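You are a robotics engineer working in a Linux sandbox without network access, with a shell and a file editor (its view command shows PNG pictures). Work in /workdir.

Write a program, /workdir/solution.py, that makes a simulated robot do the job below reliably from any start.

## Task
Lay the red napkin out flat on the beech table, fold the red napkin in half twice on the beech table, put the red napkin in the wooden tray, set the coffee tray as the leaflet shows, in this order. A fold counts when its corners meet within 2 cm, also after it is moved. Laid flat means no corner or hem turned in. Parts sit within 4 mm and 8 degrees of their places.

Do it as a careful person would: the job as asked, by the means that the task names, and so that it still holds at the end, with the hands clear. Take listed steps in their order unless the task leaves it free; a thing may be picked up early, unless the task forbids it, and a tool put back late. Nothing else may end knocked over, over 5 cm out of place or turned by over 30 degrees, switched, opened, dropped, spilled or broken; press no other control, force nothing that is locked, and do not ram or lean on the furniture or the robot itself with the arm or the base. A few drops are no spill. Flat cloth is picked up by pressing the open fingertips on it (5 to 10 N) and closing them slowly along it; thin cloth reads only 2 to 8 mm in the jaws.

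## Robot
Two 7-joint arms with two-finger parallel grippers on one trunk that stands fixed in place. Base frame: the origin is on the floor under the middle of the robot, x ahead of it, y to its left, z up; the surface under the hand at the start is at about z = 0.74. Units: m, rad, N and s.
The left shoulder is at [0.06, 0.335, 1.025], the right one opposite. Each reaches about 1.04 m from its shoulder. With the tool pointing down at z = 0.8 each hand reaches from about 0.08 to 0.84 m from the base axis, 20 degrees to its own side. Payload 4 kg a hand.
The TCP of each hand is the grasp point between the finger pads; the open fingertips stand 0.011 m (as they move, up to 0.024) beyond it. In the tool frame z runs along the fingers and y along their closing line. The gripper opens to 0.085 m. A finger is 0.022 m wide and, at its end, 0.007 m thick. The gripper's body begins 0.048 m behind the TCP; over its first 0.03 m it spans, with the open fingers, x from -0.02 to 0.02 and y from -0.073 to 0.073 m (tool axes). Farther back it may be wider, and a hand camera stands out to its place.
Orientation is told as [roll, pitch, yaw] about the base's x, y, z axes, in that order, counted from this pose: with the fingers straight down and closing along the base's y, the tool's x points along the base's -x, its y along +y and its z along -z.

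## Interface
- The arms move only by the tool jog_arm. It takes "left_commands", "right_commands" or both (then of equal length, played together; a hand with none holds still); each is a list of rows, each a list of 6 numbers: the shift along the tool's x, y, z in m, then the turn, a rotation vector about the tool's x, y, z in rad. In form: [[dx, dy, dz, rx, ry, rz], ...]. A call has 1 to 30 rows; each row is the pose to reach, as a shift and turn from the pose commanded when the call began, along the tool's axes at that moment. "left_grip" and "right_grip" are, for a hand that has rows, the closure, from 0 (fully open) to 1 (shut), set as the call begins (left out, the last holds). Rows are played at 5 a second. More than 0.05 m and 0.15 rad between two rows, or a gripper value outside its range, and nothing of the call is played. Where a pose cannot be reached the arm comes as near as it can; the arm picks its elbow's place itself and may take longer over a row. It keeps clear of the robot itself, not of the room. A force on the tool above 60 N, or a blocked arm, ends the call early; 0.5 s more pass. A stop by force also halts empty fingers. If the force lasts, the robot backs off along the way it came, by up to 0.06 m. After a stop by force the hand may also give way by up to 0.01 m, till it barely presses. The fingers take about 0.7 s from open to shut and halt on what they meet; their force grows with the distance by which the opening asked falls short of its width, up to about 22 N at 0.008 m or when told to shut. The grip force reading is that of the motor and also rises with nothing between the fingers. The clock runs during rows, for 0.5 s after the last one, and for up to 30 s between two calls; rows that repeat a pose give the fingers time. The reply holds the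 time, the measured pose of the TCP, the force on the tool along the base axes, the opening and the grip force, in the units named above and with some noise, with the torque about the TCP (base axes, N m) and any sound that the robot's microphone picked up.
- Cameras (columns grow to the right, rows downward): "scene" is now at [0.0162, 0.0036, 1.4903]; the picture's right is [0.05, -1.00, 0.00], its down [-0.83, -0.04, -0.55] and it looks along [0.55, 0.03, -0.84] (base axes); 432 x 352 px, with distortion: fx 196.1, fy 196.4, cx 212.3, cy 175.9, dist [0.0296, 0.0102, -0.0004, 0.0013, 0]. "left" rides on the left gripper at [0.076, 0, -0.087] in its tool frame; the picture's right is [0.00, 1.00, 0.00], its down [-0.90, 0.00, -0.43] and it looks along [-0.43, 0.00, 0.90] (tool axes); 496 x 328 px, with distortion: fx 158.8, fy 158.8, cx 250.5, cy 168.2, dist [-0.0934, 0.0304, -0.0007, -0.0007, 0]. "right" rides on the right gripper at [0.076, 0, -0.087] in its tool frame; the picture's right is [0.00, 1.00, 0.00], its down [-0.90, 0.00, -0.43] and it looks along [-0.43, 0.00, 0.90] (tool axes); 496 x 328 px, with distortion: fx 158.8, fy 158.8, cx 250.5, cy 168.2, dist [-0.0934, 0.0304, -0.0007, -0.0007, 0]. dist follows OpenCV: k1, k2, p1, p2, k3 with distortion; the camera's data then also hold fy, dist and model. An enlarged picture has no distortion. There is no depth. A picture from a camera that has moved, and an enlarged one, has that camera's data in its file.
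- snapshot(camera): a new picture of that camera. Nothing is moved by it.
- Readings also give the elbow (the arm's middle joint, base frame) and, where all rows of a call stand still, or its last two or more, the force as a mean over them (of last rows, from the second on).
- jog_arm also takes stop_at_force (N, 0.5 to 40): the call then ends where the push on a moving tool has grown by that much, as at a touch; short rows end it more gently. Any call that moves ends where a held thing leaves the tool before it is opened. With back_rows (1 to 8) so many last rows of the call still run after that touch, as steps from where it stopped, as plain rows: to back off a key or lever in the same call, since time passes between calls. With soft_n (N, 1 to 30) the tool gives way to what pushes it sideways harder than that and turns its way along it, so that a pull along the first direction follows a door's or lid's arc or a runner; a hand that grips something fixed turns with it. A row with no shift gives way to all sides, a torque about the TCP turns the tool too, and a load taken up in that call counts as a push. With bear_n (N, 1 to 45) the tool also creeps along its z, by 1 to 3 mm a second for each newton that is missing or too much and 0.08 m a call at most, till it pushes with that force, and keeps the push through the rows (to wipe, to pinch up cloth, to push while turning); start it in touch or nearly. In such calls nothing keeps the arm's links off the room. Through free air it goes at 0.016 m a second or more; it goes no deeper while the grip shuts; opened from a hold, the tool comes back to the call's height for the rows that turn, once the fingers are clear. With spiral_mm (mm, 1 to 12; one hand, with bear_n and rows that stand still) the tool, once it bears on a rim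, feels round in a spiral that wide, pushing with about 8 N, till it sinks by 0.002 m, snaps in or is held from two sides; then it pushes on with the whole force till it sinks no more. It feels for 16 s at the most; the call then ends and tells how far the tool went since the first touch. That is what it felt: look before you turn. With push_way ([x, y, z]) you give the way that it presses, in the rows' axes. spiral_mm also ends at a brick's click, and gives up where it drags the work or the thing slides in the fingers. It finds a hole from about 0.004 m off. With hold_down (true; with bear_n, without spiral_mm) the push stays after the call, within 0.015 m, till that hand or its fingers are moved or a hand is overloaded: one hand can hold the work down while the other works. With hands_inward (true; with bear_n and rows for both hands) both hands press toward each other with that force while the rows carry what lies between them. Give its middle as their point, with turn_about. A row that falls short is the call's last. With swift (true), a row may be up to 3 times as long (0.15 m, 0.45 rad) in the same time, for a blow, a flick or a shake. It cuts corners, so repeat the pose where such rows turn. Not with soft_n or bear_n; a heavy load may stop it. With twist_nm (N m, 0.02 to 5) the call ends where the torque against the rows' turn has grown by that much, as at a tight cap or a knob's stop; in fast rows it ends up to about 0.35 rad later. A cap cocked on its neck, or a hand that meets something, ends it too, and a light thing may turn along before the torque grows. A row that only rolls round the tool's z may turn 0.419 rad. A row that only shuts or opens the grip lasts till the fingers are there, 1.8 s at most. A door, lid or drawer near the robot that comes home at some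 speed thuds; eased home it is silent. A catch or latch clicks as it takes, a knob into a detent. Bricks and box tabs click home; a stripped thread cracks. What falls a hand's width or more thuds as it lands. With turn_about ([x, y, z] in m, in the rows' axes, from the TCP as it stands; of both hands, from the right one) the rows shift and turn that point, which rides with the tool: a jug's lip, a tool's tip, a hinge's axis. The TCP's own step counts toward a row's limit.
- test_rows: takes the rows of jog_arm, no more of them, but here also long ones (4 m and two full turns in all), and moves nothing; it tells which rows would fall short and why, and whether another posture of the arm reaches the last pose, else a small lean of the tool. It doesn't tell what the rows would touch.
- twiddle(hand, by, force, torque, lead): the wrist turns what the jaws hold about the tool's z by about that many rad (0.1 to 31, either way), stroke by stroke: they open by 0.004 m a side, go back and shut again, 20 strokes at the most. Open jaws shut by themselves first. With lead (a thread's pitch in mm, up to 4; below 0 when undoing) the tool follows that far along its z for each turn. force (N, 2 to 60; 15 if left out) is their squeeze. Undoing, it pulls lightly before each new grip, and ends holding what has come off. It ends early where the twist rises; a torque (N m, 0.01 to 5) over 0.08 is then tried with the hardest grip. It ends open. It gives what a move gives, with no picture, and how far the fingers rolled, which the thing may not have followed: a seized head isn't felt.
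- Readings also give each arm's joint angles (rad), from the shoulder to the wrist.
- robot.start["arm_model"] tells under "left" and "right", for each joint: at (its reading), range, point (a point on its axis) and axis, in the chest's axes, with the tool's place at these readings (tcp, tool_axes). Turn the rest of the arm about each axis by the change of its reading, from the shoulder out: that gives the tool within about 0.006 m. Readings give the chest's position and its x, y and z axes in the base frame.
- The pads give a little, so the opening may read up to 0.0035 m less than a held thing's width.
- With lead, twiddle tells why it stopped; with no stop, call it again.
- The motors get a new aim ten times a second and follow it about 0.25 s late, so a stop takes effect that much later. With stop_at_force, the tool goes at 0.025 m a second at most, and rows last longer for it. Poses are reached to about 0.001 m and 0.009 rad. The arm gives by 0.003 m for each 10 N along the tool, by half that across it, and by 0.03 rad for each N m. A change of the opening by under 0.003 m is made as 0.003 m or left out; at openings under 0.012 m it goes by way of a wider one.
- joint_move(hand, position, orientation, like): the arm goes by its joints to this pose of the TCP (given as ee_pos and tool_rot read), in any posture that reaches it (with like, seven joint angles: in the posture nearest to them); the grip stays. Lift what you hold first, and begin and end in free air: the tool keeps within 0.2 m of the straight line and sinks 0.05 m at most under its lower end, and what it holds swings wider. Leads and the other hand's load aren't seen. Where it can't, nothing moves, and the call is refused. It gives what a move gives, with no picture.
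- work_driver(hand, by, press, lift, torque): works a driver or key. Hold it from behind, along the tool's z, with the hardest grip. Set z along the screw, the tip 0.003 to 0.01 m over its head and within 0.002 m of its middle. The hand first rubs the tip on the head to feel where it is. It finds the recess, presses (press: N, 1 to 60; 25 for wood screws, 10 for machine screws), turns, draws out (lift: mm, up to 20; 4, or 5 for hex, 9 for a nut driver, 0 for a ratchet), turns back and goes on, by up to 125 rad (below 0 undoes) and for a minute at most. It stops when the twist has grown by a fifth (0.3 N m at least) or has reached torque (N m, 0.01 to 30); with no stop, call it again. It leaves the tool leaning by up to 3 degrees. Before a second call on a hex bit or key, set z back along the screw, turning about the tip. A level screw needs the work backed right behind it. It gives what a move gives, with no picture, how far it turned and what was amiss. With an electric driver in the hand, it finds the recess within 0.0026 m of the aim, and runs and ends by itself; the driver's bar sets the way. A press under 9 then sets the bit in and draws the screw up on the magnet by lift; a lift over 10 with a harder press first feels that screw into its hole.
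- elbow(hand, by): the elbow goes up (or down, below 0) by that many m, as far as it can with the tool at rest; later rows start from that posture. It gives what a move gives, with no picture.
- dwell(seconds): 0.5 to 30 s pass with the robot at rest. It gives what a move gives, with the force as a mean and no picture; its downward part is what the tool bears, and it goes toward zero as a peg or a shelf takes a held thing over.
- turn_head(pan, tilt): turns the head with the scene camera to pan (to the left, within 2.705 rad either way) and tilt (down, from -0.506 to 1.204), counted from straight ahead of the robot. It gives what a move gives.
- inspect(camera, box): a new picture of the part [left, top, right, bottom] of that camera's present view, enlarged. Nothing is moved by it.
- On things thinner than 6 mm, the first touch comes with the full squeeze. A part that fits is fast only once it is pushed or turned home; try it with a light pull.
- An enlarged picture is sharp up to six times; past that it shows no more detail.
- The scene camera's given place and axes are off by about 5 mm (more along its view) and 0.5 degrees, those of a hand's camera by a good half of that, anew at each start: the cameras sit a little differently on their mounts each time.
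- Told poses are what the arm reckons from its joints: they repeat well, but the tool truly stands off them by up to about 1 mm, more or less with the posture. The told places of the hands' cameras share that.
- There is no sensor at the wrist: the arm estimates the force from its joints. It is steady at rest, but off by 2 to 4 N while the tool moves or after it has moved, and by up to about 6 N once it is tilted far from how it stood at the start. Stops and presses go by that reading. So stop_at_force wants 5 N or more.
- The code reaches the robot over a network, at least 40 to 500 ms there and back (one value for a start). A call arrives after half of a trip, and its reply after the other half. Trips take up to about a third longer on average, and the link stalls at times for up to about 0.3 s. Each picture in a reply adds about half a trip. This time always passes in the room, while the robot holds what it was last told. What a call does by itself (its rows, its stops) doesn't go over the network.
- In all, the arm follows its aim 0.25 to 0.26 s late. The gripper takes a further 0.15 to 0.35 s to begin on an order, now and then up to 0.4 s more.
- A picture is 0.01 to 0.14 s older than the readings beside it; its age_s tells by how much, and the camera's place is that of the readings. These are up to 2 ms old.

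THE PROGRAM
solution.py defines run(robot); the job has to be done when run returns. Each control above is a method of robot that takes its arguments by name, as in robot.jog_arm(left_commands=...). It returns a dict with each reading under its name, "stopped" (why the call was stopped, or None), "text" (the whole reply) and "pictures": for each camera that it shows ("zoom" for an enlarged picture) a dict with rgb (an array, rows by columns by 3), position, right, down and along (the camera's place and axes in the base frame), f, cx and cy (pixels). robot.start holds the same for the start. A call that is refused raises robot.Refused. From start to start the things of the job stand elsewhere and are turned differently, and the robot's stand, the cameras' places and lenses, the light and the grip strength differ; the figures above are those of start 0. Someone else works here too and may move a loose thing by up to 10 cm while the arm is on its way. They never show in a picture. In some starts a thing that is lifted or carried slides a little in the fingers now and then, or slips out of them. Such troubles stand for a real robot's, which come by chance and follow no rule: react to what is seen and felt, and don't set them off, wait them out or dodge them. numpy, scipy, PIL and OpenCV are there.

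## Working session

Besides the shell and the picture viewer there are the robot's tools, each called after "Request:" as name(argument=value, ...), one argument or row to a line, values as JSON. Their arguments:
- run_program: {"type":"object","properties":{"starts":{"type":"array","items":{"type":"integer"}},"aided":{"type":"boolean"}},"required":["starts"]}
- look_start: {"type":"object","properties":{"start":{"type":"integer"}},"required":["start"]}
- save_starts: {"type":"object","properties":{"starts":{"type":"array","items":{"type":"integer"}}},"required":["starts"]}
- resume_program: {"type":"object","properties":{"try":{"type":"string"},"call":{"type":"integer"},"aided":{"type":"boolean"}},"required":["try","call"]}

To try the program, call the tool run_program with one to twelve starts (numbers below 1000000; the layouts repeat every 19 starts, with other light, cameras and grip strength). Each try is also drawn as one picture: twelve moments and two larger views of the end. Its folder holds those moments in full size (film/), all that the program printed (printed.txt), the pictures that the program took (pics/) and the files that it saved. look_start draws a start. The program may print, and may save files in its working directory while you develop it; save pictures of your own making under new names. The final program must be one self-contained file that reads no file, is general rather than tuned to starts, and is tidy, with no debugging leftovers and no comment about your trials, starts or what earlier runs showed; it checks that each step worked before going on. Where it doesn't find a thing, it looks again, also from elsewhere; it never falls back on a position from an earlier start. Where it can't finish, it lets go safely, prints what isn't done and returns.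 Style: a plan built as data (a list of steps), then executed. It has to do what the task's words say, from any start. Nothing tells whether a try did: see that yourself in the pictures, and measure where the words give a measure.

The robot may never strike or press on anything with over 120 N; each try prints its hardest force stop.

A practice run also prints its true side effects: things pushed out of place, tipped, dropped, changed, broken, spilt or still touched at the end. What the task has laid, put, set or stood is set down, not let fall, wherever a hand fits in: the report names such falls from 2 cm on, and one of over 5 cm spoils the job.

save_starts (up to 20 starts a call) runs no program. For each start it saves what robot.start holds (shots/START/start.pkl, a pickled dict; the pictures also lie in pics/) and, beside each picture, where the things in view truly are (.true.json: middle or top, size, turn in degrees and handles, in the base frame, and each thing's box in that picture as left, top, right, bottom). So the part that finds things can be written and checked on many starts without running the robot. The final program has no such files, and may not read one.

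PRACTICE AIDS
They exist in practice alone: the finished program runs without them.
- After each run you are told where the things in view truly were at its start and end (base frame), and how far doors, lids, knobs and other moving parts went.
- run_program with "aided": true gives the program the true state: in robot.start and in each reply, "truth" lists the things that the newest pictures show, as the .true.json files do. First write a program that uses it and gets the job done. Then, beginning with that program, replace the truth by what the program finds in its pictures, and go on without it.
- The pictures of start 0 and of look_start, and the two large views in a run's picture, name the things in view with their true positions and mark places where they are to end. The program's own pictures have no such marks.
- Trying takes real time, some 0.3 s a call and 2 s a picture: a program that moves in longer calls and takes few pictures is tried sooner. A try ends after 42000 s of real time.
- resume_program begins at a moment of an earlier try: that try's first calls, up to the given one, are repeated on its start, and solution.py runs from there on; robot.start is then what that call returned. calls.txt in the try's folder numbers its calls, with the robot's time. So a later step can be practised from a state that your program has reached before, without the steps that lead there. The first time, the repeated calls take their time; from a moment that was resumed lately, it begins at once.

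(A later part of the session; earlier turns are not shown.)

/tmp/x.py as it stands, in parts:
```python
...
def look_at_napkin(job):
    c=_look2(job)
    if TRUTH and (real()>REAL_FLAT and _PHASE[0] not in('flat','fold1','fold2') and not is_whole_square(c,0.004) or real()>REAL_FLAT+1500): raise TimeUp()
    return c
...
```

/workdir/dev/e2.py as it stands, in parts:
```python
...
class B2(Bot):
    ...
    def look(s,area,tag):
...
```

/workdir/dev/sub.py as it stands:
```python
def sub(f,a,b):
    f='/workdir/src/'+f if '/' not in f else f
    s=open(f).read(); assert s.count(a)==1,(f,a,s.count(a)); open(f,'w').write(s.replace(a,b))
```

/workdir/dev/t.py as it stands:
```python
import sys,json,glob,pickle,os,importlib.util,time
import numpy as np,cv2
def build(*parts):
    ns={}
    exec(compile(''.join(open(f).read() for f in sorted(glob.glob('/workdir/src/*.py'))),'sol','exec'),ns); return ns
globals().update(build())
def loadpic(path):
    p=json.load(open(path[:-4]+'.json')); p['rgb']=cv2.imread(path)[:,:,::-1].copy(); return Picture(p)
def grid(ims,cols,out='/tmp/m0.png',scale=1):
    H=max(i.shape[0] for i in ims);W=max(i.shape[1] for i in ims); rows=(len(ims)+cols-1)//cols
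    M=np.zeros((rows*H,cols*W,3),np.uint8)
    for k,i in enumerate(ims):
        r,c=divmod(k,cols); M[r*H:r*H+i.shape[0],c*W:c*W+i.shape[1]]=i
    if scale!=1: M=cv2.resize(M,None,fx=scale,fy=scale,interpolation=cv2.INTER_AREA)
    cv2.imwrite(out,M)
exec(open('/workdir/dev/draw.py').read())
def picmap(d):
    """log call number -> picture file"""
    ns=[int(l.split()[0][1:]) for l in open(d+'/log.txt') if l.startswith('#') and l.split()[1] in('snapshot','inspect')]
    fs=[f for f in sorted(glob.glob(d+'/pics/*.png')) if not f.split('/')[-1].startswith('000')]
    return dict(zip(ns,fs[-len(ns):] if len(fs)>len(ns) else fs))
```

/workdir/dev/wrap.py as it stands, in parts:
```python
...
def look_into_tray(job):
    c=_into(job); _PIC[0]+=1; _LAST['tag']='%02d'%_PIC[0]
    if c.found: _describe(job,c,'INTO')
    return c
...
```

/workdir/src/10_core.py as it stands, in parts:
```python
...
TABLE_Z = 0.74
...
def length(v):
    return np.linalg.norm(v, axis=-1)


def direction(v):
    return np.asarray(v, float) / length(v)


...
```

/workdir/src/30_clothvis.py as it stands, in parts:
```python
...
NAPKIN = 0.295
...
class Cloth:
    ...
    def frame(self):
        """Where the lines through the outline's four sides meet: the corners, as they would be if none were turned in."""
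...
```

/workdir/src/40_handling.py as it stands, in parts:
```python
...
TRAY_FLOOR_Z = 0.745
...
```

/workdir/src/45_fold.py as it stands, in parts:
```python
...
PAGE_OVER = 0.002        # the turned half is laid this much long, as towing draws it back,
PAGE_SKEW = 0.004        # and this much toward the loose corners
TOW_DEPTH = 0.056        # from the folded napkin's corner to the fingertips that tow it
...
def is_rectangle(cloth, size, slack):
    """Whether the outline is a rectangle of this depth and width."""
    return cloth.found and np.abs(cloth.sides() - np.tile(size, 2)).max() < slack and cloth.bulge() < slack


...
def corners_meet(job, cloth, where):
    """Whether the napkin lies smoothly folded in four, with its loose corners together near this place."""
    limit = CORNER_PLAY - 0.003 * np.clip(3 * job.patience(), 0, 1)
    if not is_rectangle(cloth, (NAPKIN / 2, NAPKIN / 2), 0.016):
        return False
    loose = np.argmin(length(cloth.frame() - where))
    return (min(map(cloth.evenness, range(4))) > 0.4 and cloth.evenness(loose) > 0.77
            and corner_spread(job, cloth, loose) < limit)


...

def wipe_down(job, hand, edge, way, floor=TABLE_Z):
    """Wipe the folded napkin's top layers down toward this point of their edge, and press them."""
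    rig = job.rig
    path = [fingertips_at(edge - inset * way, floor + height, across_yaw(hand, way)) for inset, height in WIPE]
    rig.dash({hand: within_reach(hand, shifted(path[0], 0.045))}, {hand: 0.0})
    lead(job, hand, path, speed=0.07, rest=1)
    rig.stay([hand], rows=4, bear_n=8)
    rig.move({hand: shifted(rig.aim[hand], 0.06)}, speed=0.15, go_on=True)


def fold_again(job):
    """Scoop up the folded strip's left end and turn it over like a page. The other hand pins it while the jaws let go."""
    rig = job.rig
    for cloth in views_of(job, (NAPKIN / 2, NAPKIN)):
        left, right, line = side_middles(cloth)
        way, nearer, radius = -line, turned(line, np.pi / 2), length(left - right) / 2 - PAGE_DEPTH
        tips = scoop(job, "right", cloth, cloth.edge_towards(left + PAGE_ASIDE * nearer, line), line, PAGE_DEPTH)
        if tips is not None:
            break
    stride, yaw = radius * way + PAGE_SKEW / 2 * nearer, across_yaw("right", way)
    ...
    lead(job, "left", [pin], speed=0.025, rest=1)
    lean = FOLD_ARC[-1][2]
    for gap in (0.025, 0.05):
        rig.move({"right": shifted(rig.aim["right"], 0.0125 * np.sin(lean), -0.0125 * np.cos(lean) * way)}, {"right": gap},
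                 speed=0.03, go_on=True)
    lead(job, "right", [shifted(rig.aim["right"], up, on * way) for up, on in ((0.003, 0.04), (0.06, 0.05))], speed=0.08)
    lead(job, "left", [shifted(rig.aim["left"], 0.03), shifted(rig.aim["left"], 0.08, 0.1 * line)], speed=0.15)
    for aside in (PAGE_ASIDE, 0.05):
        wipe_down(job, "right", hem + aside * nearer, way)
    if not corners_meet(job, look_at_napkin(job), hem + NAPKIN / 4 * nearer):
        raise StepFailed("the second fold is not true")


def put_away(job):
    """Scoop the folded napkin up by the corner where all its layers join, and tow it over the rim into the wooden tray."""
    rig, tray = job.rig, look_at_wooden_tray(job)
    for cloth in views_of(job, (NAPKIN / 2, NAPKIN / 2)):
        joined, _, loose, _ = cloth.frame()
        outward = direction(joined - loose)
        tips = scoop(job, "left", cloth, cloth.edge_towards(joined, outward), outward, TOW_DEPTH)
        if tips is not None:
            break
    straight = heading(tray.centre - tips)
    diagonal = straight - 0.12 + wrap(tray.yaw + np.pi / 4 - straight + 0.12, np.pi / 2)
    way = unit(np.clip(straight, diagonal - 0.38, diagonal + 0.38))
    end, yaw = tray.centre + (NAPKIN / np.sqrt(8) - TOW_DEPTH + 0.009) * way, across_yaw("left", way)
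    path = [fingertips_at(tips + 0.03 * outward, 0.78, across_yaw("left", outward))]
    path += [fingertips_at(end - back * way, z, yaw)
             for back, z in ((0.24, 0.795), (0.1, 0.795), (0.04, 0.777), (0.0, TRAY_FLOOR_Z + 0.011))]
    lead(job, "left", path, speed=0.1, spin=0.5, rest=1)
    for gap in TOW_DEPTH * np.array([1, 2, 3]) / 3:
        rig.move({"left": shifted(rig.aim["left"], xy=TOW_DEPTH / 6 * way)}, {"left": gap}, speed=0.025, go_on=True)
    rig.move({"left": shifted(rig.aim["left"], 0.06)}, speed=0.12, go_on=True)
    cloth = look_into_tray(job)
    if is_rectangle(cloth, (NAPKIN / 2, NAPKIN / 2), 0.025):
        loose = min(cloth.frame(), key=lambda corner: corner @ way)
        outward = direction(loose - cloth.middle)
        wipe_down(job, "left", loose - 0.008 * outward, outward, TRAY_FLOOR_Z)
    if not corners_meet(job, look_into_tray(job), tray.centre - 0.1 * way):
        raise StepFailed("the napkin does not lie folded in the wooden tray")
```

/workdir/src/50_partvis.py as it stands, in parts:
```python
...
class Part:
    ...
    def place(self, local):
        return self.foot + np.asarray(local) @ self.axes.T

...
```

```bash
cd /workdir; sed -n 1,348p src/10_core.py
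```

```text
"""Flatten, fold and put away the napkin, then set the coffee tray as its leaflet shows."""
import collections
import copy
import itertools
import re

import cv2
import numpy as np
from scipy import ndimage
from scipy.optimize import least_squares
from scipy.spatial.transform import Rotation

HANDS = ("left", "right")
SIDE = {"left": 1.0, "right": -1.0}
TABLE_Z = 0.74
FULL_GAP = 0.085
WRIST_BACK = 0.31        # from the TCP to the wrist's bend
WRIST_NEAREST = 0.262    # the elbow folds no further than this wrist-to-shoulder distance
WRIST_FARTHEST = 0.69
POSTURE = [-0.3, 0.58, -0.8, 1.45, 0.45, 1.35, 1.9]         # the joints of either arm over the table
POSTURE_PLAY = [1.3, 0.58, 1.25, 1.5, 1.5, 1.3, np.inf]
FINGERS_DOWN = np.diag([-1.0, 1.0, -1.0])
# An open finger's end and its inner edge as the hand's camera sees them: from, to, and the way off the finger.
FINGER_EDGES = [((0.011, 0.0437, 0.008), (0.011, 0.0477, 0.008), (0, 0, 1)),
                ((-0.011, 0.0427, -0.014), (-0.011, 0.0427, 0.004), (0, -1, 0))]


class StepFailed(Exception):
    """A step that could not be brought off."""


# ---------------------------------------------------------------- geometry

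def unit(angle):
    return np.array([np.cos(angle), np.sin(angle)])


def heading(v):
    return float(np.arctan2(v[1], v[0]))


def length(v):
    return np.linalg.norm(v, axis=-1)


def direction(v):
    return np.asarray(v, float) / length(v)


def turned(v, angle):
    c, s = np.cos(angle), np.sin(angle)
    return np.asarray(v, float) @ np.array([[c, s], [-s, c]])


def wrap(angle, period=2 * np.pi):
    return (angle + period / 2) % period - period / 2


def at_height(xy, z):
    xy = np.asarray(xy, float)
    return np.concatenate([xy, np.broadcast_to(z, xy.shape[:-1])[..., None]], axis=-1)


def pose(xy, z, yaw, pitch=0.0, roll=0.0):
    """A tool pose. The yaw is not wrapped: it also tells which way the wrist is wound."""
    return np.array([xy[0], xy[1], z, roll, pitch, yaw], float)


def axes_of(tool):
    """The tool's x, y and z axes, as a matrix's columns."""
    (cr, cp, cy), (sr, sp, sy) = np.cos(tool[3:]).tolist(), np.sin(tool[3:]).tolist()
    return np.array([[-cy * cp, cy * sp * sr - sy * cr, -cy * sp * cr - sy * sr],
                     [-sy * cp, sy * sp * sr + cy * cr, cy * sr - sy * sp * cr],
                     [sp, cp * sr, -cp * cr]])


def pose_from(position, axes, near_yaw):
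    angles = Rotation.from_matrix(axes @ FINGERS_DOWN).as_euler("xyz")
    return np.array([*position, *angles[:2], near_yaw + wrap(angles[2] - near_yaw)])


def shifted(tool, dz=0.0, xy=(0.0, 0.0)):
    return tool + np.array([xy[0], xy[1], dz, 0, 0, 0])


def fingertip(gap):
    """How far the fingertips stand beyond the TCP at this opening."""
    return float(np.interp(gap, [0, 0.03, 0.05, 0.07, FULL_GAP], [0.0245, 0.0235, 0.0215, 0.0165, 0.011]))


def wrist_of(tool):
    return tool[:3] - WRIST_BACK * axes_of(tool)[:, 2]


def wrist_reach(hand, tool):
    """Distance from the shoulder to the wrist."""
    return float(length(wrist_of(tool) - [0.06, 0.335 * SIDE[hand], 1.025]))


def middle_yaw(hand, xy):
    """The tool's yaw that leaves the last joint most room, with the wrist over this place."""
    bearing = np.arctan2(SIDE[hand] * xy[1] - 0.335, xy[0] - 0.06)
    return SIDE[hand] * (2.75 + max(1.1 * bearing, -0.9))


def yaw_allowed(hand, tool):
    """Whether the last joint stays clear of its ends."""
    return abs(tool[5] - middle_yaw(hand, wrist_of(tool))) < 2.45 + 0.5 * abs(tool[3])


def beyond_reach(hand, tool):
    reach = wrist_reach(hand, tool)
    return max(WRIST_NEAREST - reach, reach - WRIST_FARTHEST, 0.0)


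def leaned_into_reach(hand, tool):
    """The pose, pitched about the jaws' closing line as little as the arm's reach asks for."""
    if not beyond_reach(hand, tool):
        return tool.copy()
    options = [tool + np.array([0, 0, 0, 0, lean, 0]) for lean in sorted(np.linspace(-0.3, 0.3, 21), key=abs)]
    return min(options, key=lambda option: beyond_reach(hand, option))


def lattice(moves, reach):
    """All sums of the moves, each taken from -reach to reach times."""
    counts = np.indices([2 * reach + 1] * len(moves)).reshape(len(moves), -1).T - reach
    return counts @ moves


# ---------------------------------------------------------------- pictures

class Picture:
    """A camera picture and its projection."""

    def __init__(self, data):
        self.rgb = data["rgb"]
        self.position = np.array(data["position"], float)
        self.axes = np.array([data["right"], data["down"], data["along"]], float)
        self.focal = np.array([data["f"], data.get("fy", data["f"])], float)
        self.centre = np.array([data["cx"], data["cy"]], float)
        self.dist = data.get("dist")

    def corrected(self, error):
        """The picture with its camera shifted and turned by this much, along the camera's own axes."""
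        picture = copy.copy(self)
        picture.position = self.position + error[:3] @ self.axes
        picture.axes = Rotation.from_rotvec(error[3:]).as_matrix().T @ self.axes
        return picture

    def project(self, points):
        local = (np.asarray(points, float) - self.position) @ self.axes.T
        depth = np.maximum(local[..., 2], 1e-3)
        x, y = local[..., 0] / depth, local[..., 1] / depth
        if self.dist is not None:
            k1, k2, p1, p2, k3 = self.dist
            r = x * x + y * y
            gain = 1 + r * (k1 + r * (k2 + r * k3))
            x, y = (x * gain + 2 * p1 * x * y + p2 * (r + 2 * x * x),
                    y * gain + p1 * (r + 2 * y * y) + 2 * p2 * x * y)
        return np.stack([x, y], axis=-1) * self.focal + self.centre

    def holds(self, pixels):
        rows, columns = self.rgb.shape[:2]
        return np.all((pixels >= 0) & (pixels <= [columns - 1, rows - 1]), axis=-1)


def sample(image, pixels):
    """The image, interpolated at an array of (column, row) places."""
    flat = np.asarray(pixels, np.float32).reshape(-1, 2)
    grid = np.concatenate([flat, np.zeros((-len(flat) % 1024, 2), np.float32)]).reshape(-1, 1024, 2)
    values = cv2.remap(image, grid, None, cv2.INTER_LINEAR, borderMode=cv2.BORDER_REPLICATE)
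    return values.reshape(-1, *image.shape[2:])[:len(flat)].reshape(np.shape(pixels)[:-1] + image.shape[2:])


class TopView:
    """A picture redrawn as a map of a level plane: x runs up it and y to its left."""

    def __init__(self, picture, low, high, step=0.001, z=TABLE_Z + 0.002):
        self.high, self.step = np.array(high, float), step
        rows, columns = np.round((self.high - low) / step).astype(int)
        self.xy = self.place(np.stack(np.meshgrid(np.arange(columns), np.arange(rows)), axis=-1))
        pixels = picture.project(at_height(self.xy, z))
        self.seen = picture.holds(pixels)
        self.rgb = cv2.GaussianBlur(sample(picture.rgb, pixels).astype(np.float32), (0, 0), 0.7) + 4
        self.red = np.log(self.rgb[..., 0] / self.rgb[..., 1])
        self.yellow = np.log(self.rgb[..., 1] / self.rgb[..., 2])

    def place(self, pixels):
        return self.high - np.asarray(pixels, float)[..., ::-1] * self.step

    def pixel(self, xy):
        return ((self.high - xy) / self.step)[..., ::-1]

    def at(self, image, xy):
        return sample(image.astype(np.float32), self.pixel(xy))


def correlation(a, b):
    a, b = np.ravel(a) - np.mean(a), np.ravel(b) - np.mean(b)
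    return float(a @ b / (length(a) * length(b) + 1e-9))


# ---------------------------------------------------------------- the robot

class Rig:
    """The arms and cameras, worked by absolute poses in the base frame."""

    def __init__(self, robot):
        self.robot = robot
        self.reply = robot.start
        self.aim = {hand: pose((0, 0), 0, 0) for hand in HANDS}
        self.resync()
        self.lens = {}
        self.camera_error = {name: np.zeros(6) for name in (*HANDS, "scene")}

    def resync(self):
        for hand in HANDS:
            angles = self.reply[hand + "_joint angles"]
            bearing = np.arctan2(SIDE[hand] * self.reply[hand + "_ee_pos"][1] - 0.335,
                                 self.reply[hand + "_ee_pos"][0] - 0.06)
            self.aim[hand][5] = SIDE[hand] * (2.9 + 1.1 * bearing - angles[6])
            self.aim[hand] = self.measured(hand)

    def measured(self, hand):
        tool = np.array(list(self.reply[hand + "_ee_pos"]) + list(self.reply[hand + "_tool_rot"]), float)
        tool[5] = self.aim[hand][5] + wrap(tool[5] - self.aim[hand][5])
        return tool

    def gap(self, hand):
        return self.reply[hand + "_finger_gap"]

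    def force(self, hand):
        return np.array(self.reply[hand + "_contact_force"])

    def move(self, paths, gaps=None, speed=0.22, spin=0.7, rest=0, go_on=False, **options):
        """Lead each hand through its waypoints, in step with the other. Tells whether all rows ran.

        With go_on, the move is carried on if a held thing leaves a hand on the way.
        """
        paths = {hand: np.atleast_2d(path) for hand, path in paths.items()}
        rows = {hand: [self.aim[hand]] for hand in paths}
        for leg in range(len(next(iter(paths.values())))):
            steps = {hand: paths[hand][leg] - rows[hand][-1] for hand in paths}
            seconds = max(max(length(d[:3]) / speed, length(d[3:]) / spin) for d in steps.values())
            count = max(1, int(np.ceil(5 * seconds - 1e-6)))
            for hand in paths:
                rows[hand] += [rows[hand][-1] + steps[hand] * (i + 1) / count for i in range(count)]
        rows = {hand: np.array(r[1:] + r[-1:] * rest) for hand, r in rows.items()}
        if speed > 0.24 or spin > 0.72:
            options["swift"] = True
        while len(next(iter(rows.values()))):
            count = min(self._rows_that_fit(hand, r) for hand, r in rows.items())
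            if not self._play({hand: r[:count] for hand, r in rows.items()}, gaps or {}, options):
                lost = re.search(r"row (\d+).*left the tool", self.reply["stopped"] or "")
                if not (lost and go_on):
                    return False
                left_over = {hand: r[min(int(lost[1]), len(r) - 1):] for hand, r in rows.items()}
                return self.move(left_over, None, speed, spin, go_on=True, **options)
            rows, gaps = {hand: r[count:] for hand, r in rows.items()}, None
        return True

    def _rows_that_fit(self, hand, rows):
        too_far = np.flatnonzero(length(rows[:30, 3:] - self.aim[hand][3:]) > 3.0)
        return too_far[0] if len(too_far) else min(30, len(rows))

    def _play(self, rows, gaps, options):
        call = dict(options)
        for hand, tools in rows.items():
            origin, frame = self.aim[hand][:3], axes_of(self.aim[hand])
            call[hand + "_commands"] = [
                [*map(float, (tool[:3] - origin) @ frame),
                 *map(float, Rotation.from_matrix(frame.T @ axes_of(tool)).as_rotvec())] for tool in tools]
            if hand in gaps:
                call[hand + "_grip"] = float(np.clip(1 - gaps[hand] / FULL_GAP, 0, 1))
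        self.reply = self.robot.jog_arm(**call)
        cut_short = bool(self.reply["stopped"]) or "out of reach" in self.reply["text"]
        for hand, tools in rows.items():
            self.aim[hand] = tools[-1].copy()
            off = self.measured(hand) - self.aim[hand]
            if cut_short or "bear_n" in options or length(off[:3]) > 0.004 or length(off[3:]) > 0.03:
                self.aim[hand] = self.measured(hand)
        return not cut_short

    def dash(self, paths, gaps=None):
        """A quick move of empty hands through free air."""
        return self.move(paths, gaps, speed=0.5, spin=2.0, rest=1, go_on=True)

    def stay(self, hands, gap=None, rows=1, **options):
        """Stand still, to work the fingers or to press."""
        gaps = None if gap is None else dict.fromkeys(hands, gap)
        return self.move({hand: self.aim[hand] for hand in hands}, gaps, rest=rows - 1, **options)

    def wound_up(self, hand):
        """Whether the arm has strayed into a posture that leaves its joints little room."""
        return np.any(np.abs(np.subtract(self.reply[hand + "_joint angles"], POSTURE)) > POSTURE_PLAY)

    def repose(self, hand, tool):
        """Go by the joints to this pose, in the arm's usual posture. Tells whether there was a way."""
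        try:
            self.reply = self.robot.joint_move(hand=hand, position=[float(v) for v in tool[:3]],
                                               orientation=[float(wrap(v)) for v in tool[3:]], like=POSTURE)
        except self.robot.Refused:
            return False
        self.resync()
        return True

    def snapshot(self, camera):
        picture = Picture(self.robot.snapshot(camera=camera)["pictures"][camera]).corrected(self.camera_error[camera])
        self.lens[camera] = picture, self._mount(camera)
        return picture

    def _mount(self, camera):
        tool = self.measured(camera) if camera in HANDS else np.zeros(6)
        return tool[:3], axes_of(tool)

    def enlarge(self, camera, points):
        """An enlarged picture that holds these points."""
        if camera not in self.lens:
            self.snapshot(camera)
        lens, (origin_then, axes_then) = self.lens[camera]
        origin, axes = self._mount(camera)
        pixels = lens.project(origin_then + (points - origin) @ axes @ axes_then.T)
        size = np.array(lens.rgb.shape[1::-1])
        low = np.clip(np.floor(pixels.min(axis=0)) - 2, 0, size - 20)
        high = np.clip(np.ceil(pixels.max(axis=0)) + 2, low + 20, size)
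        reply = self.robot.inspect(camera=camera, box=[int(v) for v in (*low, *high)])
        return Picture(reply["pictures"]["zoom"]).corrected(self.camera_error[camera])

    def gauge_by_fingers(self, hand):
        """Learn how a hand's camera sits on its mount from where it shows the open fingers' edges."""
        picture, tool = self.snapshot(hand), self.measured(hand)
        red = np.log(cv2.GaussianBlur(picture.rgb[..., 0].astype(np.float32), (0, 0), 0.6) + 40)
        edges = [(np.linspace(first, last, 6) * (1, side, 1), 0.0008 * np.array(outward) * (1, side, 1))
                 for first, last, outward in FINGER_EDGES for side in (1, -1)]
        inner, outer = (tool[:3] + np.concatenate([points + sense * outward for points, outward in edges]) @ axes_of(tool).T
                        for sense in (-1, 1))
        error = np.zeros(3)
        for step, reach in ((0.001, 12), (0.00025, 4)):
            errors = error + lattice(np.eye(3) * step, reach)
            dark, light = (sample(red, picture.project(points - (errors @ picture.axes)[:, None]))
                           for points in (inner, outer))
            scores = np.sqrt(np.maximum(light - dark, 0)).mean(axis=1)
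            error = errors[np.argmax(scores)]
        if scores.max() > 0.5 and length(error[:2]) < 0.008:
            self.camera_error[hand][:3] += error

    def level_head(self):
        self.reply = self.robot.turn_head(pan=0.0, tilt=1.0)
```

```bash
cd /workdir; cat > /tmp/e.py <<'EOF'
exec(open('dev/sub.py').read())
sub('45_fold.py', "CORNER_PLAY - 0.003 * np.clip", "CORNER_PLAY - 0.005 * np.clip")
sub('45_fold.py', '''def fold_again(job):
''', '''def press_loose_corners(job, look, where, floor):
    """Wipe down the folded napkin's loose corners, which lie near this place. Tells whether they meet then."""
    cloth = look(job)
    if not is_rectangle(cloth, (NAPKIN / 2, NAPKIN / 2), 0.025):
        return False
    loose = min(cloth.frame(), key=lambda corner: length(corner - where))
    outward = direction(loose - cloth.middle)
    wipe_down(job, "left", loose - 0.008 * outward, outward, floor)
    return corners_meet(job, look(job), where)


def fold_again(job):
''')
sub('45_fold.py', '''        wipe_down(job, "right", hem + aside * nearer, way)
    if not corners_meet(job, look_at_napkin(job), hem + NAPKIN / 4 * nearer):''',
'''        wipe_down(job, "right", hem + aside * nearer, way, TABLE_Z)
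    if not press_loose_corners(job, look_at_napkin, hem + NAPKIN / 4 * nearer, TABLE_Z):''')
sub('45_fold.py', "def wipe_down(job, hand, edge, way, floor=TABLE_Z):", "def wipe_down(job, hand, edge, way, floor):")
sub('45_fold.py', '''    cloth = look_into_tray(job)
    if is_rectangle(cloth, (NAPKIN / 2, NAPKIN / 2), 0.025):
        loose = min(cloth.frame(), key=lambda corner: corner @ way)
        outward = direction(loose - cloth.middle)
        wipe_down(job, "left", loose - 0.008 * outward, outward, TRAY_FLOOR_Z)
    if not corners_meet(job, look_into_tray(job), tray.centre - 0.1 * way):''',
'''    if not press_loose_corners(job, look_into_tray, tray.centre - 0.1 * way, TRAY_FLOOR_Z):''')
sub('45_fold.py', "PAGE_SKEW = 0.004 ", "PAGE_SKEW = 0.005 ")
EOF
python3 /tmp/e.py; cat dev/mock2.py; cat src/90_plan.py dev/wd.py > /tmp/x.py; dev/mk.sh /tmp/x.py; cd /tmp/mk; timeout 500 python3 /workdir/dev/mock2.py 2>&1 | tail -30
```

```text
import sys; sys.argv=['x']
exec(open('/workdir/dev/mock.py').read().split("if __name__")[0])
Z=sorted(glob.glob('/workdir/runs/040_start27/pics/*_zoom.png'))
m=Mock(8,[Z[4]]); job=S['Job'](S['Spy'](m))
def step(f,naps,*a):
    m.naps=[Z[k] for k in naps]; m.k=0
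    try: S[f](job,*a); print(f,'ok',round(m.t))
    except S['StepFailed'] as e: print(f,'failed',e,round(m.t))
step('survey',[4]); step('make_room',[4]); step('flatten',[5]); step('fold_once',[5,6,6,6])
m.k=0
old=S['wipe_down']
def lh(*a): old(*a); m.naps=[Z[9]]
S['wipe_down']=lh
step('fold_again',[6]); step('put_away',[9])
survey ok 3
make_room ok 15
flatten failed the napkin would not lie flat 1505
fold_once ok 1527
(est 15) fold_again ok 1584
put_away failed the napkin does not lie folded in the wooden tray 1609
```

```bash
cd /workdir; cat dev/wrap.py dev/wrapc.py | head -150; cat dev/ly.py dev/f2tab.py
```

```text
# ================================================================ development harness
import time as _time, pickle as _pickle, traceback as _tb
_LOG=open('log.txt','a')
import builtins as _b
def log(*a): _b.print(' '.join(map(str,a)).replace(', ',',').replace('-0.0,','0,').replace('0.0,','0,').replace('[0.','[.').replace(',0.',',.').replace('-0.','-.'),file=_LOG,flush=True)
def r3(v,n=3): return np.round(np.asarray(v,float),n).tolist()
TRUTH={}
class Spy:
    def __init__(s,robot):
        s.r=robot; s.Refused=robot.Refused; s.n=0; s.start=robot.start; s.note(s.start)
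        if 'left_ee_pos' not in s.start: s.start=s.dwell(seconds=0.5)
    def note(s,o):
        for t in (o.get('truth') or []): TRUTH[t['name']]=t
    def __getattr__(s,name):
        f=getattr(s.r,name)
        def call(**k):
            t=_time.time(); o=f(**k); s.n+=1; s.note(o)
            if name in('snapshot','inspect'): log('#%d'%s.n,name,k.get('camera')); return o
            hs=[h for h in HANDS if h+'_commands' in k or k.get('hand')==h]
            opts={a:b for a,b in k.items() if not a.endswith('commands') and a not in('like',)}
            log('#%d'%s.n,name[:4],len(k.get(hs[0]+'_commands',[])) if hs else '',{a:(round(b,2) if isinstance(b,float) else b) for a,b in opts.items()},'t',o.get('time'),o.get('stopped') or '',
                *['%s %s %s F%s gap %s q%s'%(h[0].upper(),r3(o[h+'_ee_pos']),r3(o[h+'_tool_rot'],2),r3(o[h+'_contact_force'],0),o[h+'_finger_gap'],r3(o[h+'_joint angles'],1)) for h in hs if h+'_ee_pos' in o])
            ex=[l for l in o['text'].split('\n') if l and not l.startswith(('left_','right_','time','chest','head','left joints','right joints')) and 'stops so far' not in l]
            if ex: log('    ',ex)
            return o
        return call
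def ip(p): return tuple(int(round(float(v))) for v in p)
_PIC=[0]; _LAST={}; LIMIT=[1e9]
class TimeUp(Exception): pass
def save_cloth(c,tag,pinches=()):
    n=TRUTH.get('red napkin'); o=draw_cloth(c,n and n['own_corners'],'%s %s'%(tag,n['lies_open'] if n else ''))
    for h,p in pinches:
        col=(0,255,0) if h=='left' else (255,255,0); a=unit(p.ridge); b=unit(p.ridge+np.pi/2)*p.opening/2
        for sg in(1,-1): cv2.line(o,ip(c.view.pixel(p.spot+sg*b-0.011*a)),ip(c.view.pixel(p.spot+sg*b+0.011*a)),col,3)
    cv2.imwrite('top_%s.png'%tag,o)
def apart():
    C=np.array(TRUTH['red napkin']['own_corners']); return sorted(int(1000*length(a[:2]-b[:2])) for a,b in itertools.combinations(C,2))
def truth(tag):
    n=TRUTH.get('red napkin')
    if n: log('TRUE',tag,n['lies_open'],n['top_z'],n['own_corners'],apart())
def _describe(job,c,word):
    log(word,_LAST['tag'],'call',job.rig.robot.n,'t',job.rig.reply['time'],'area %.3f hem %.2f'%(c.area/NAPKIN**2,c.hem.mean()),'sides',r3(c.sides()),'bulge %.3f'%c.bulge(),'blunt',(1000*c.blunted()).round().astype(int).tolist(),'corners',[(r3(k.xy),round(k.score,2),k.parity) for k in c.corners])
    truth(_LAST['tag']); save_cloth(c,_LAST['tag'])
_look=look_at_napkin
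def look_at_napkin(job):
    c=_look(job); _PIC[0]+=1; _LAST['tag']='%02d'%_PIC[0]
    _describe(job,c,'LOOK')
    if job.rig.reply['time']>LIMIT[0] or job.misses>7: raise TimeUp()
    return c
_approach=approach
def approach(job,cloth,pinches,least=0.65,**k):
    log('TAKE',{h:(('corner' if getattr(p,'corner',None) else 'hem' if getattr(p,'hems',None) else 'fold'),r3(p.spot),round(np.degrees(p.ridge)),round(p.opening,3)) for h,p in pinches.items()})
    save_cloth(cloth,_LAST['tag'],pinches.items()); before={h:p.spot.copy() for h,p in pinches.items()}
    o=_approach(job,cloth,pinches,least,**k); log('NEAR',o,{h:r3(1000*(p.spot-before[h]),1) for h,p in pinches.items()}); return o
_shift_to=Cloth.shift_to
def shift_to(self,other,xy):
    o=_shift_to(self,other,xy); log('  like %.2f'%o[1]); return o
Cloth.shift_to=shift_to
_plan=plan_spread
def _say(s,t): log('PLAN n',len(s.holds),'by_hem',s.by_hem,'way',s.way,'turn %.2f span %.3f widest %.3f cost %.2f cpu %.1f'%(s.turn,s.span,s.widest,s.cost,_time.process_time()-t),'OVER'*s.turn_over); return s
def plan_spread(job,cloth,last_hem,one_handed):
    t=_time.process_time(); return _say(_plan(job,cloth,last_hem,one_handed),t)
_over=plan_turning_over
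def plan_turning_over(job,cloth):
    t=_time.process_time(); return _say(_over(job,cloth),t)
_into=look_into_tray
def look_into_tray(job):
    c=_into(job); _PIC[0]+=1; _LAST['tag']='%02d'%_PIC[0]
    if c.found: _describe(job,c,'INTO')
    return c
_shortfall=shortfall
def shortfall(a,b,*r):
    o=_shortfall(a,b,*r); log("SHORT",r3(1000*o,1),r3(1000*np.array(r),1)); return o
_home=draw_page_home
def draw_page_home(job,*a):
    o=_home(job,*a); log('HEM',r3(a[0]),r3(o)); truth('page'); return o
PEEK=[0]

# ---- coffee logging
FULL={'saucer':'coffee saucer','cup':'guest cup','tumbler':'small water tumbler','dish':'brass sweet dish','lid':'domed dish lid','bottle':'lemon cologne bottle'}
def true_foot(k):
    t=TRUTH.get(FULL[k])
    if not t: return None
    y=np.radians(t['yaw']); return np.r_[t['centre'][:2]-0.010*unit(y)*(k=="cup"),t['foot_top_z'][0]],y,t['tilt']
def vs_truth(p):
    t=true_foot(p.name); o='%s sc%.2f tilt%.0f'%(p.name,p.score,np.degrees(p.tilt))
    if t is None: return o+' at %s turn %.0f'%(r3(p.foot,4),np.degrees(p.turn))
    return o+' err%s turn%+.0f Ttilt%s'%(r3(1000*(p.foot-t[0]),1),np.degrees(wrap(p.turn-t[1])),t[2])
def true_tray():
    t=TRUTH.get('copper coffee tray'); return t and Box(t['centre'][:2],np.radians(t['yaw']),(0.25,0.15))
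_QUIET=[0]
def _wrap(name,after):
    f=globals()[name]
    def g(*a,**k):
        o=f(*a,**k); after(o,*a); return o
    globals()[name]=g
_fitted=Part.fitted
def fitted(self,views,reach,free=2):
    o=_fitted(self,views,reach,free)
    if reach!=0.002: log('  fit',len(views),free,vs_truth(o))
    return o
Part.fitted=fitted
_marks=Part.with_marks_found
def marks(self,views):
    o=_marks(self,views); log('  marks',o and vs_truth(o)); return o
Part.with_marks_found=marks
_wrap('look_over',lambda o,job,xy: log('OVER',r3(xy),[vs_truth(p) for p in o.values()]))
_wrap('look_closely',lambda o,job,r: log('CLOSE',r.name,o and vs_truth(o),o and 'goal off %s'%r3(1000*(o.foot-place_of(job,r.name).foot),1)))
_wrap('choose_grip',lambda o,job,p,g: log('GRIP',p.name,'yaw',round(np.degrees(o[0].yaw)),'pitch',r3(o[0].pitch),'twist',r3(o[1])))
_wrap('pick_up',lambda o,job,p,g: log('PICK',p.name,o,job.rig.gap('right')))
def _tray(job):
    b=job.room.things['coffee tray']; t=true_tray(); return t and (r3(1000*(b.centre-t.centre),1),round(np.degrees(b.yaw-t.yaw),1))
_wrap('gauge_camera',lambda o,job: log('GAUGE',r3(1000*job.rig.camera_error['right'],1),_tray(job)))
_wrap('track_coffee_tray',lambda o,job: log('TRACK',o,_tray(job)))
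_wrap('ring_in',lambda o,P,xy,r,reach: log('  ring',r,None if o is None else r3(1000*(o-xy),1)))
def _sight(o,job,name):
    p=job.parts[name]; log('SIGHT',name,o,_tray(job)); 
    if IN_HAND:
        v=close_view(job,p); log('  inhand expected',vs_truth(p),'score there %.2f'%p.shape.match(p.foot[None],p.axes[None],[v])[0]); p.fitted([v],0.003,5)
_wrap('sight_place',_sight)
IN_HAND=False
def verdict():
    t=true_tray()
    for k in FULL:
        f=true_foot(k)
        if f and t:
            ring=RINGS[SEATS.get(k,(k,))[0]][0]
            print(k,r3(1000*(t.local(f[0][:2])-ring),1),f[0][2],round(np.degrees(wrap(f[1]-t.yaw))),f[2],end='; ')
"""per-layer corner offsets (along the way, toward the near side, up) from the bottom layer's corner"""
import sys; exec(open('/workdir/dev/t.py').read())
exec(open('/workdir/dev/zq.py').read().split("if __name__")[0].split('read())',1)[1])
for d in sorted(glob.glob('/workdir/runs/%s_*'%sys.argv[1])):
    s=d.split('start')[1]
    if sys.argv[2:] and s not in sys.argv[2:]: continue
    order=None; last=None
    for tag,(f,C,op,tray) in looks(sys.argv[1],s).items():
        if C is None: continue
        C=np.array(C); m=max(length((p-q)[:2]) for p,q in itertools.combinations(C,2))
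        if float(op)>0.9:
            c=C[:,:2]-C[:,:2].mean(0); order=[int(np.argmax(c@v)) for v in((1,-1),(-1,-1),(-1,1),(1,1))]
        elif order and m<0.065 and (last is None or np.abs(C-last).max()>0.002):
            P=loadpic(f); z=0.747 if tray else 0.742; c=where(P,z); v=TopView(P,c-0.13,c+0.13,0.001,z)
            K=Cloth.__new__(Cloth); K.view=v; K.redness=cloth_tones(v)[0]; K.mask=length(v.xy-c)<0.06
            w=float(K.weave_at(c[None])[0]); dg=heading(C[:,:2].mean(0)-c)+np.pi/4; w=dg+wrap(w-dg,np.pi/2)
            D=C[order]-C[order[0]]; D[:,:2]=turned(D[:,:2],-w)*(1,-1); last=C
            print(s,tag,'tray ' if tray else 'table',*['%3d %3d %3d |'%tuple((1000*q).round()) for q in D[1:]],'max',int(1000*m),'3d',int(1000*max(length(p-q) for p,q in itertools.combinations(C,2))),'head %.0f'%np.degrees(w))
import re,sys,glob
for d in sorted(glob.glob('runs/%s_start*'%sys.argv[1])):
    L=open(d+'/log.txt').read().split('\n')
    for i,l in enumerate(L):
        if l.startswith('HEM'):
            j=i
            while not L[j].startswith('TAKE'): j-=1
            seg=L[j:i]; gaps=[]; 
            for x in seg:
                m=re.search(r'jog_ (\d+) (\{.*?\}).* R \[(.*?)\] \[(.*?)\] F\[(.*?)\] gap ([\d.]+)',x)
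                if m: gaps.append((m[1],m[3],m[5],float(m[6])*1000))
            near=[x for x in seg if x.startswith('NEAR')]
            sh=[x.split()[1] for x in seg if x.startswith('SHORT')]
            k=i
            while not L[k].startswith('LOOK'): k+=1
            e=k
            while not L[e].startswith('PRINT'): e+=1
            sp=[x.split()[1] for x in L[k:e] if x.startswith('SPREAD')]
            print(d[-3:],L[k].split()[1],'OK ' if 'done' in L[e] else 'bad',sp,near[0][19:],'z',gaps[2][1].split(',')[2],gaps[5][1].split(',')[2],'gaps',' '.join('%.1f'%g[3] for g in gaps[5:]),'F',gaps[6][2],'short',sh,re.search(r'sides (\S+)',L[k])[1])
```

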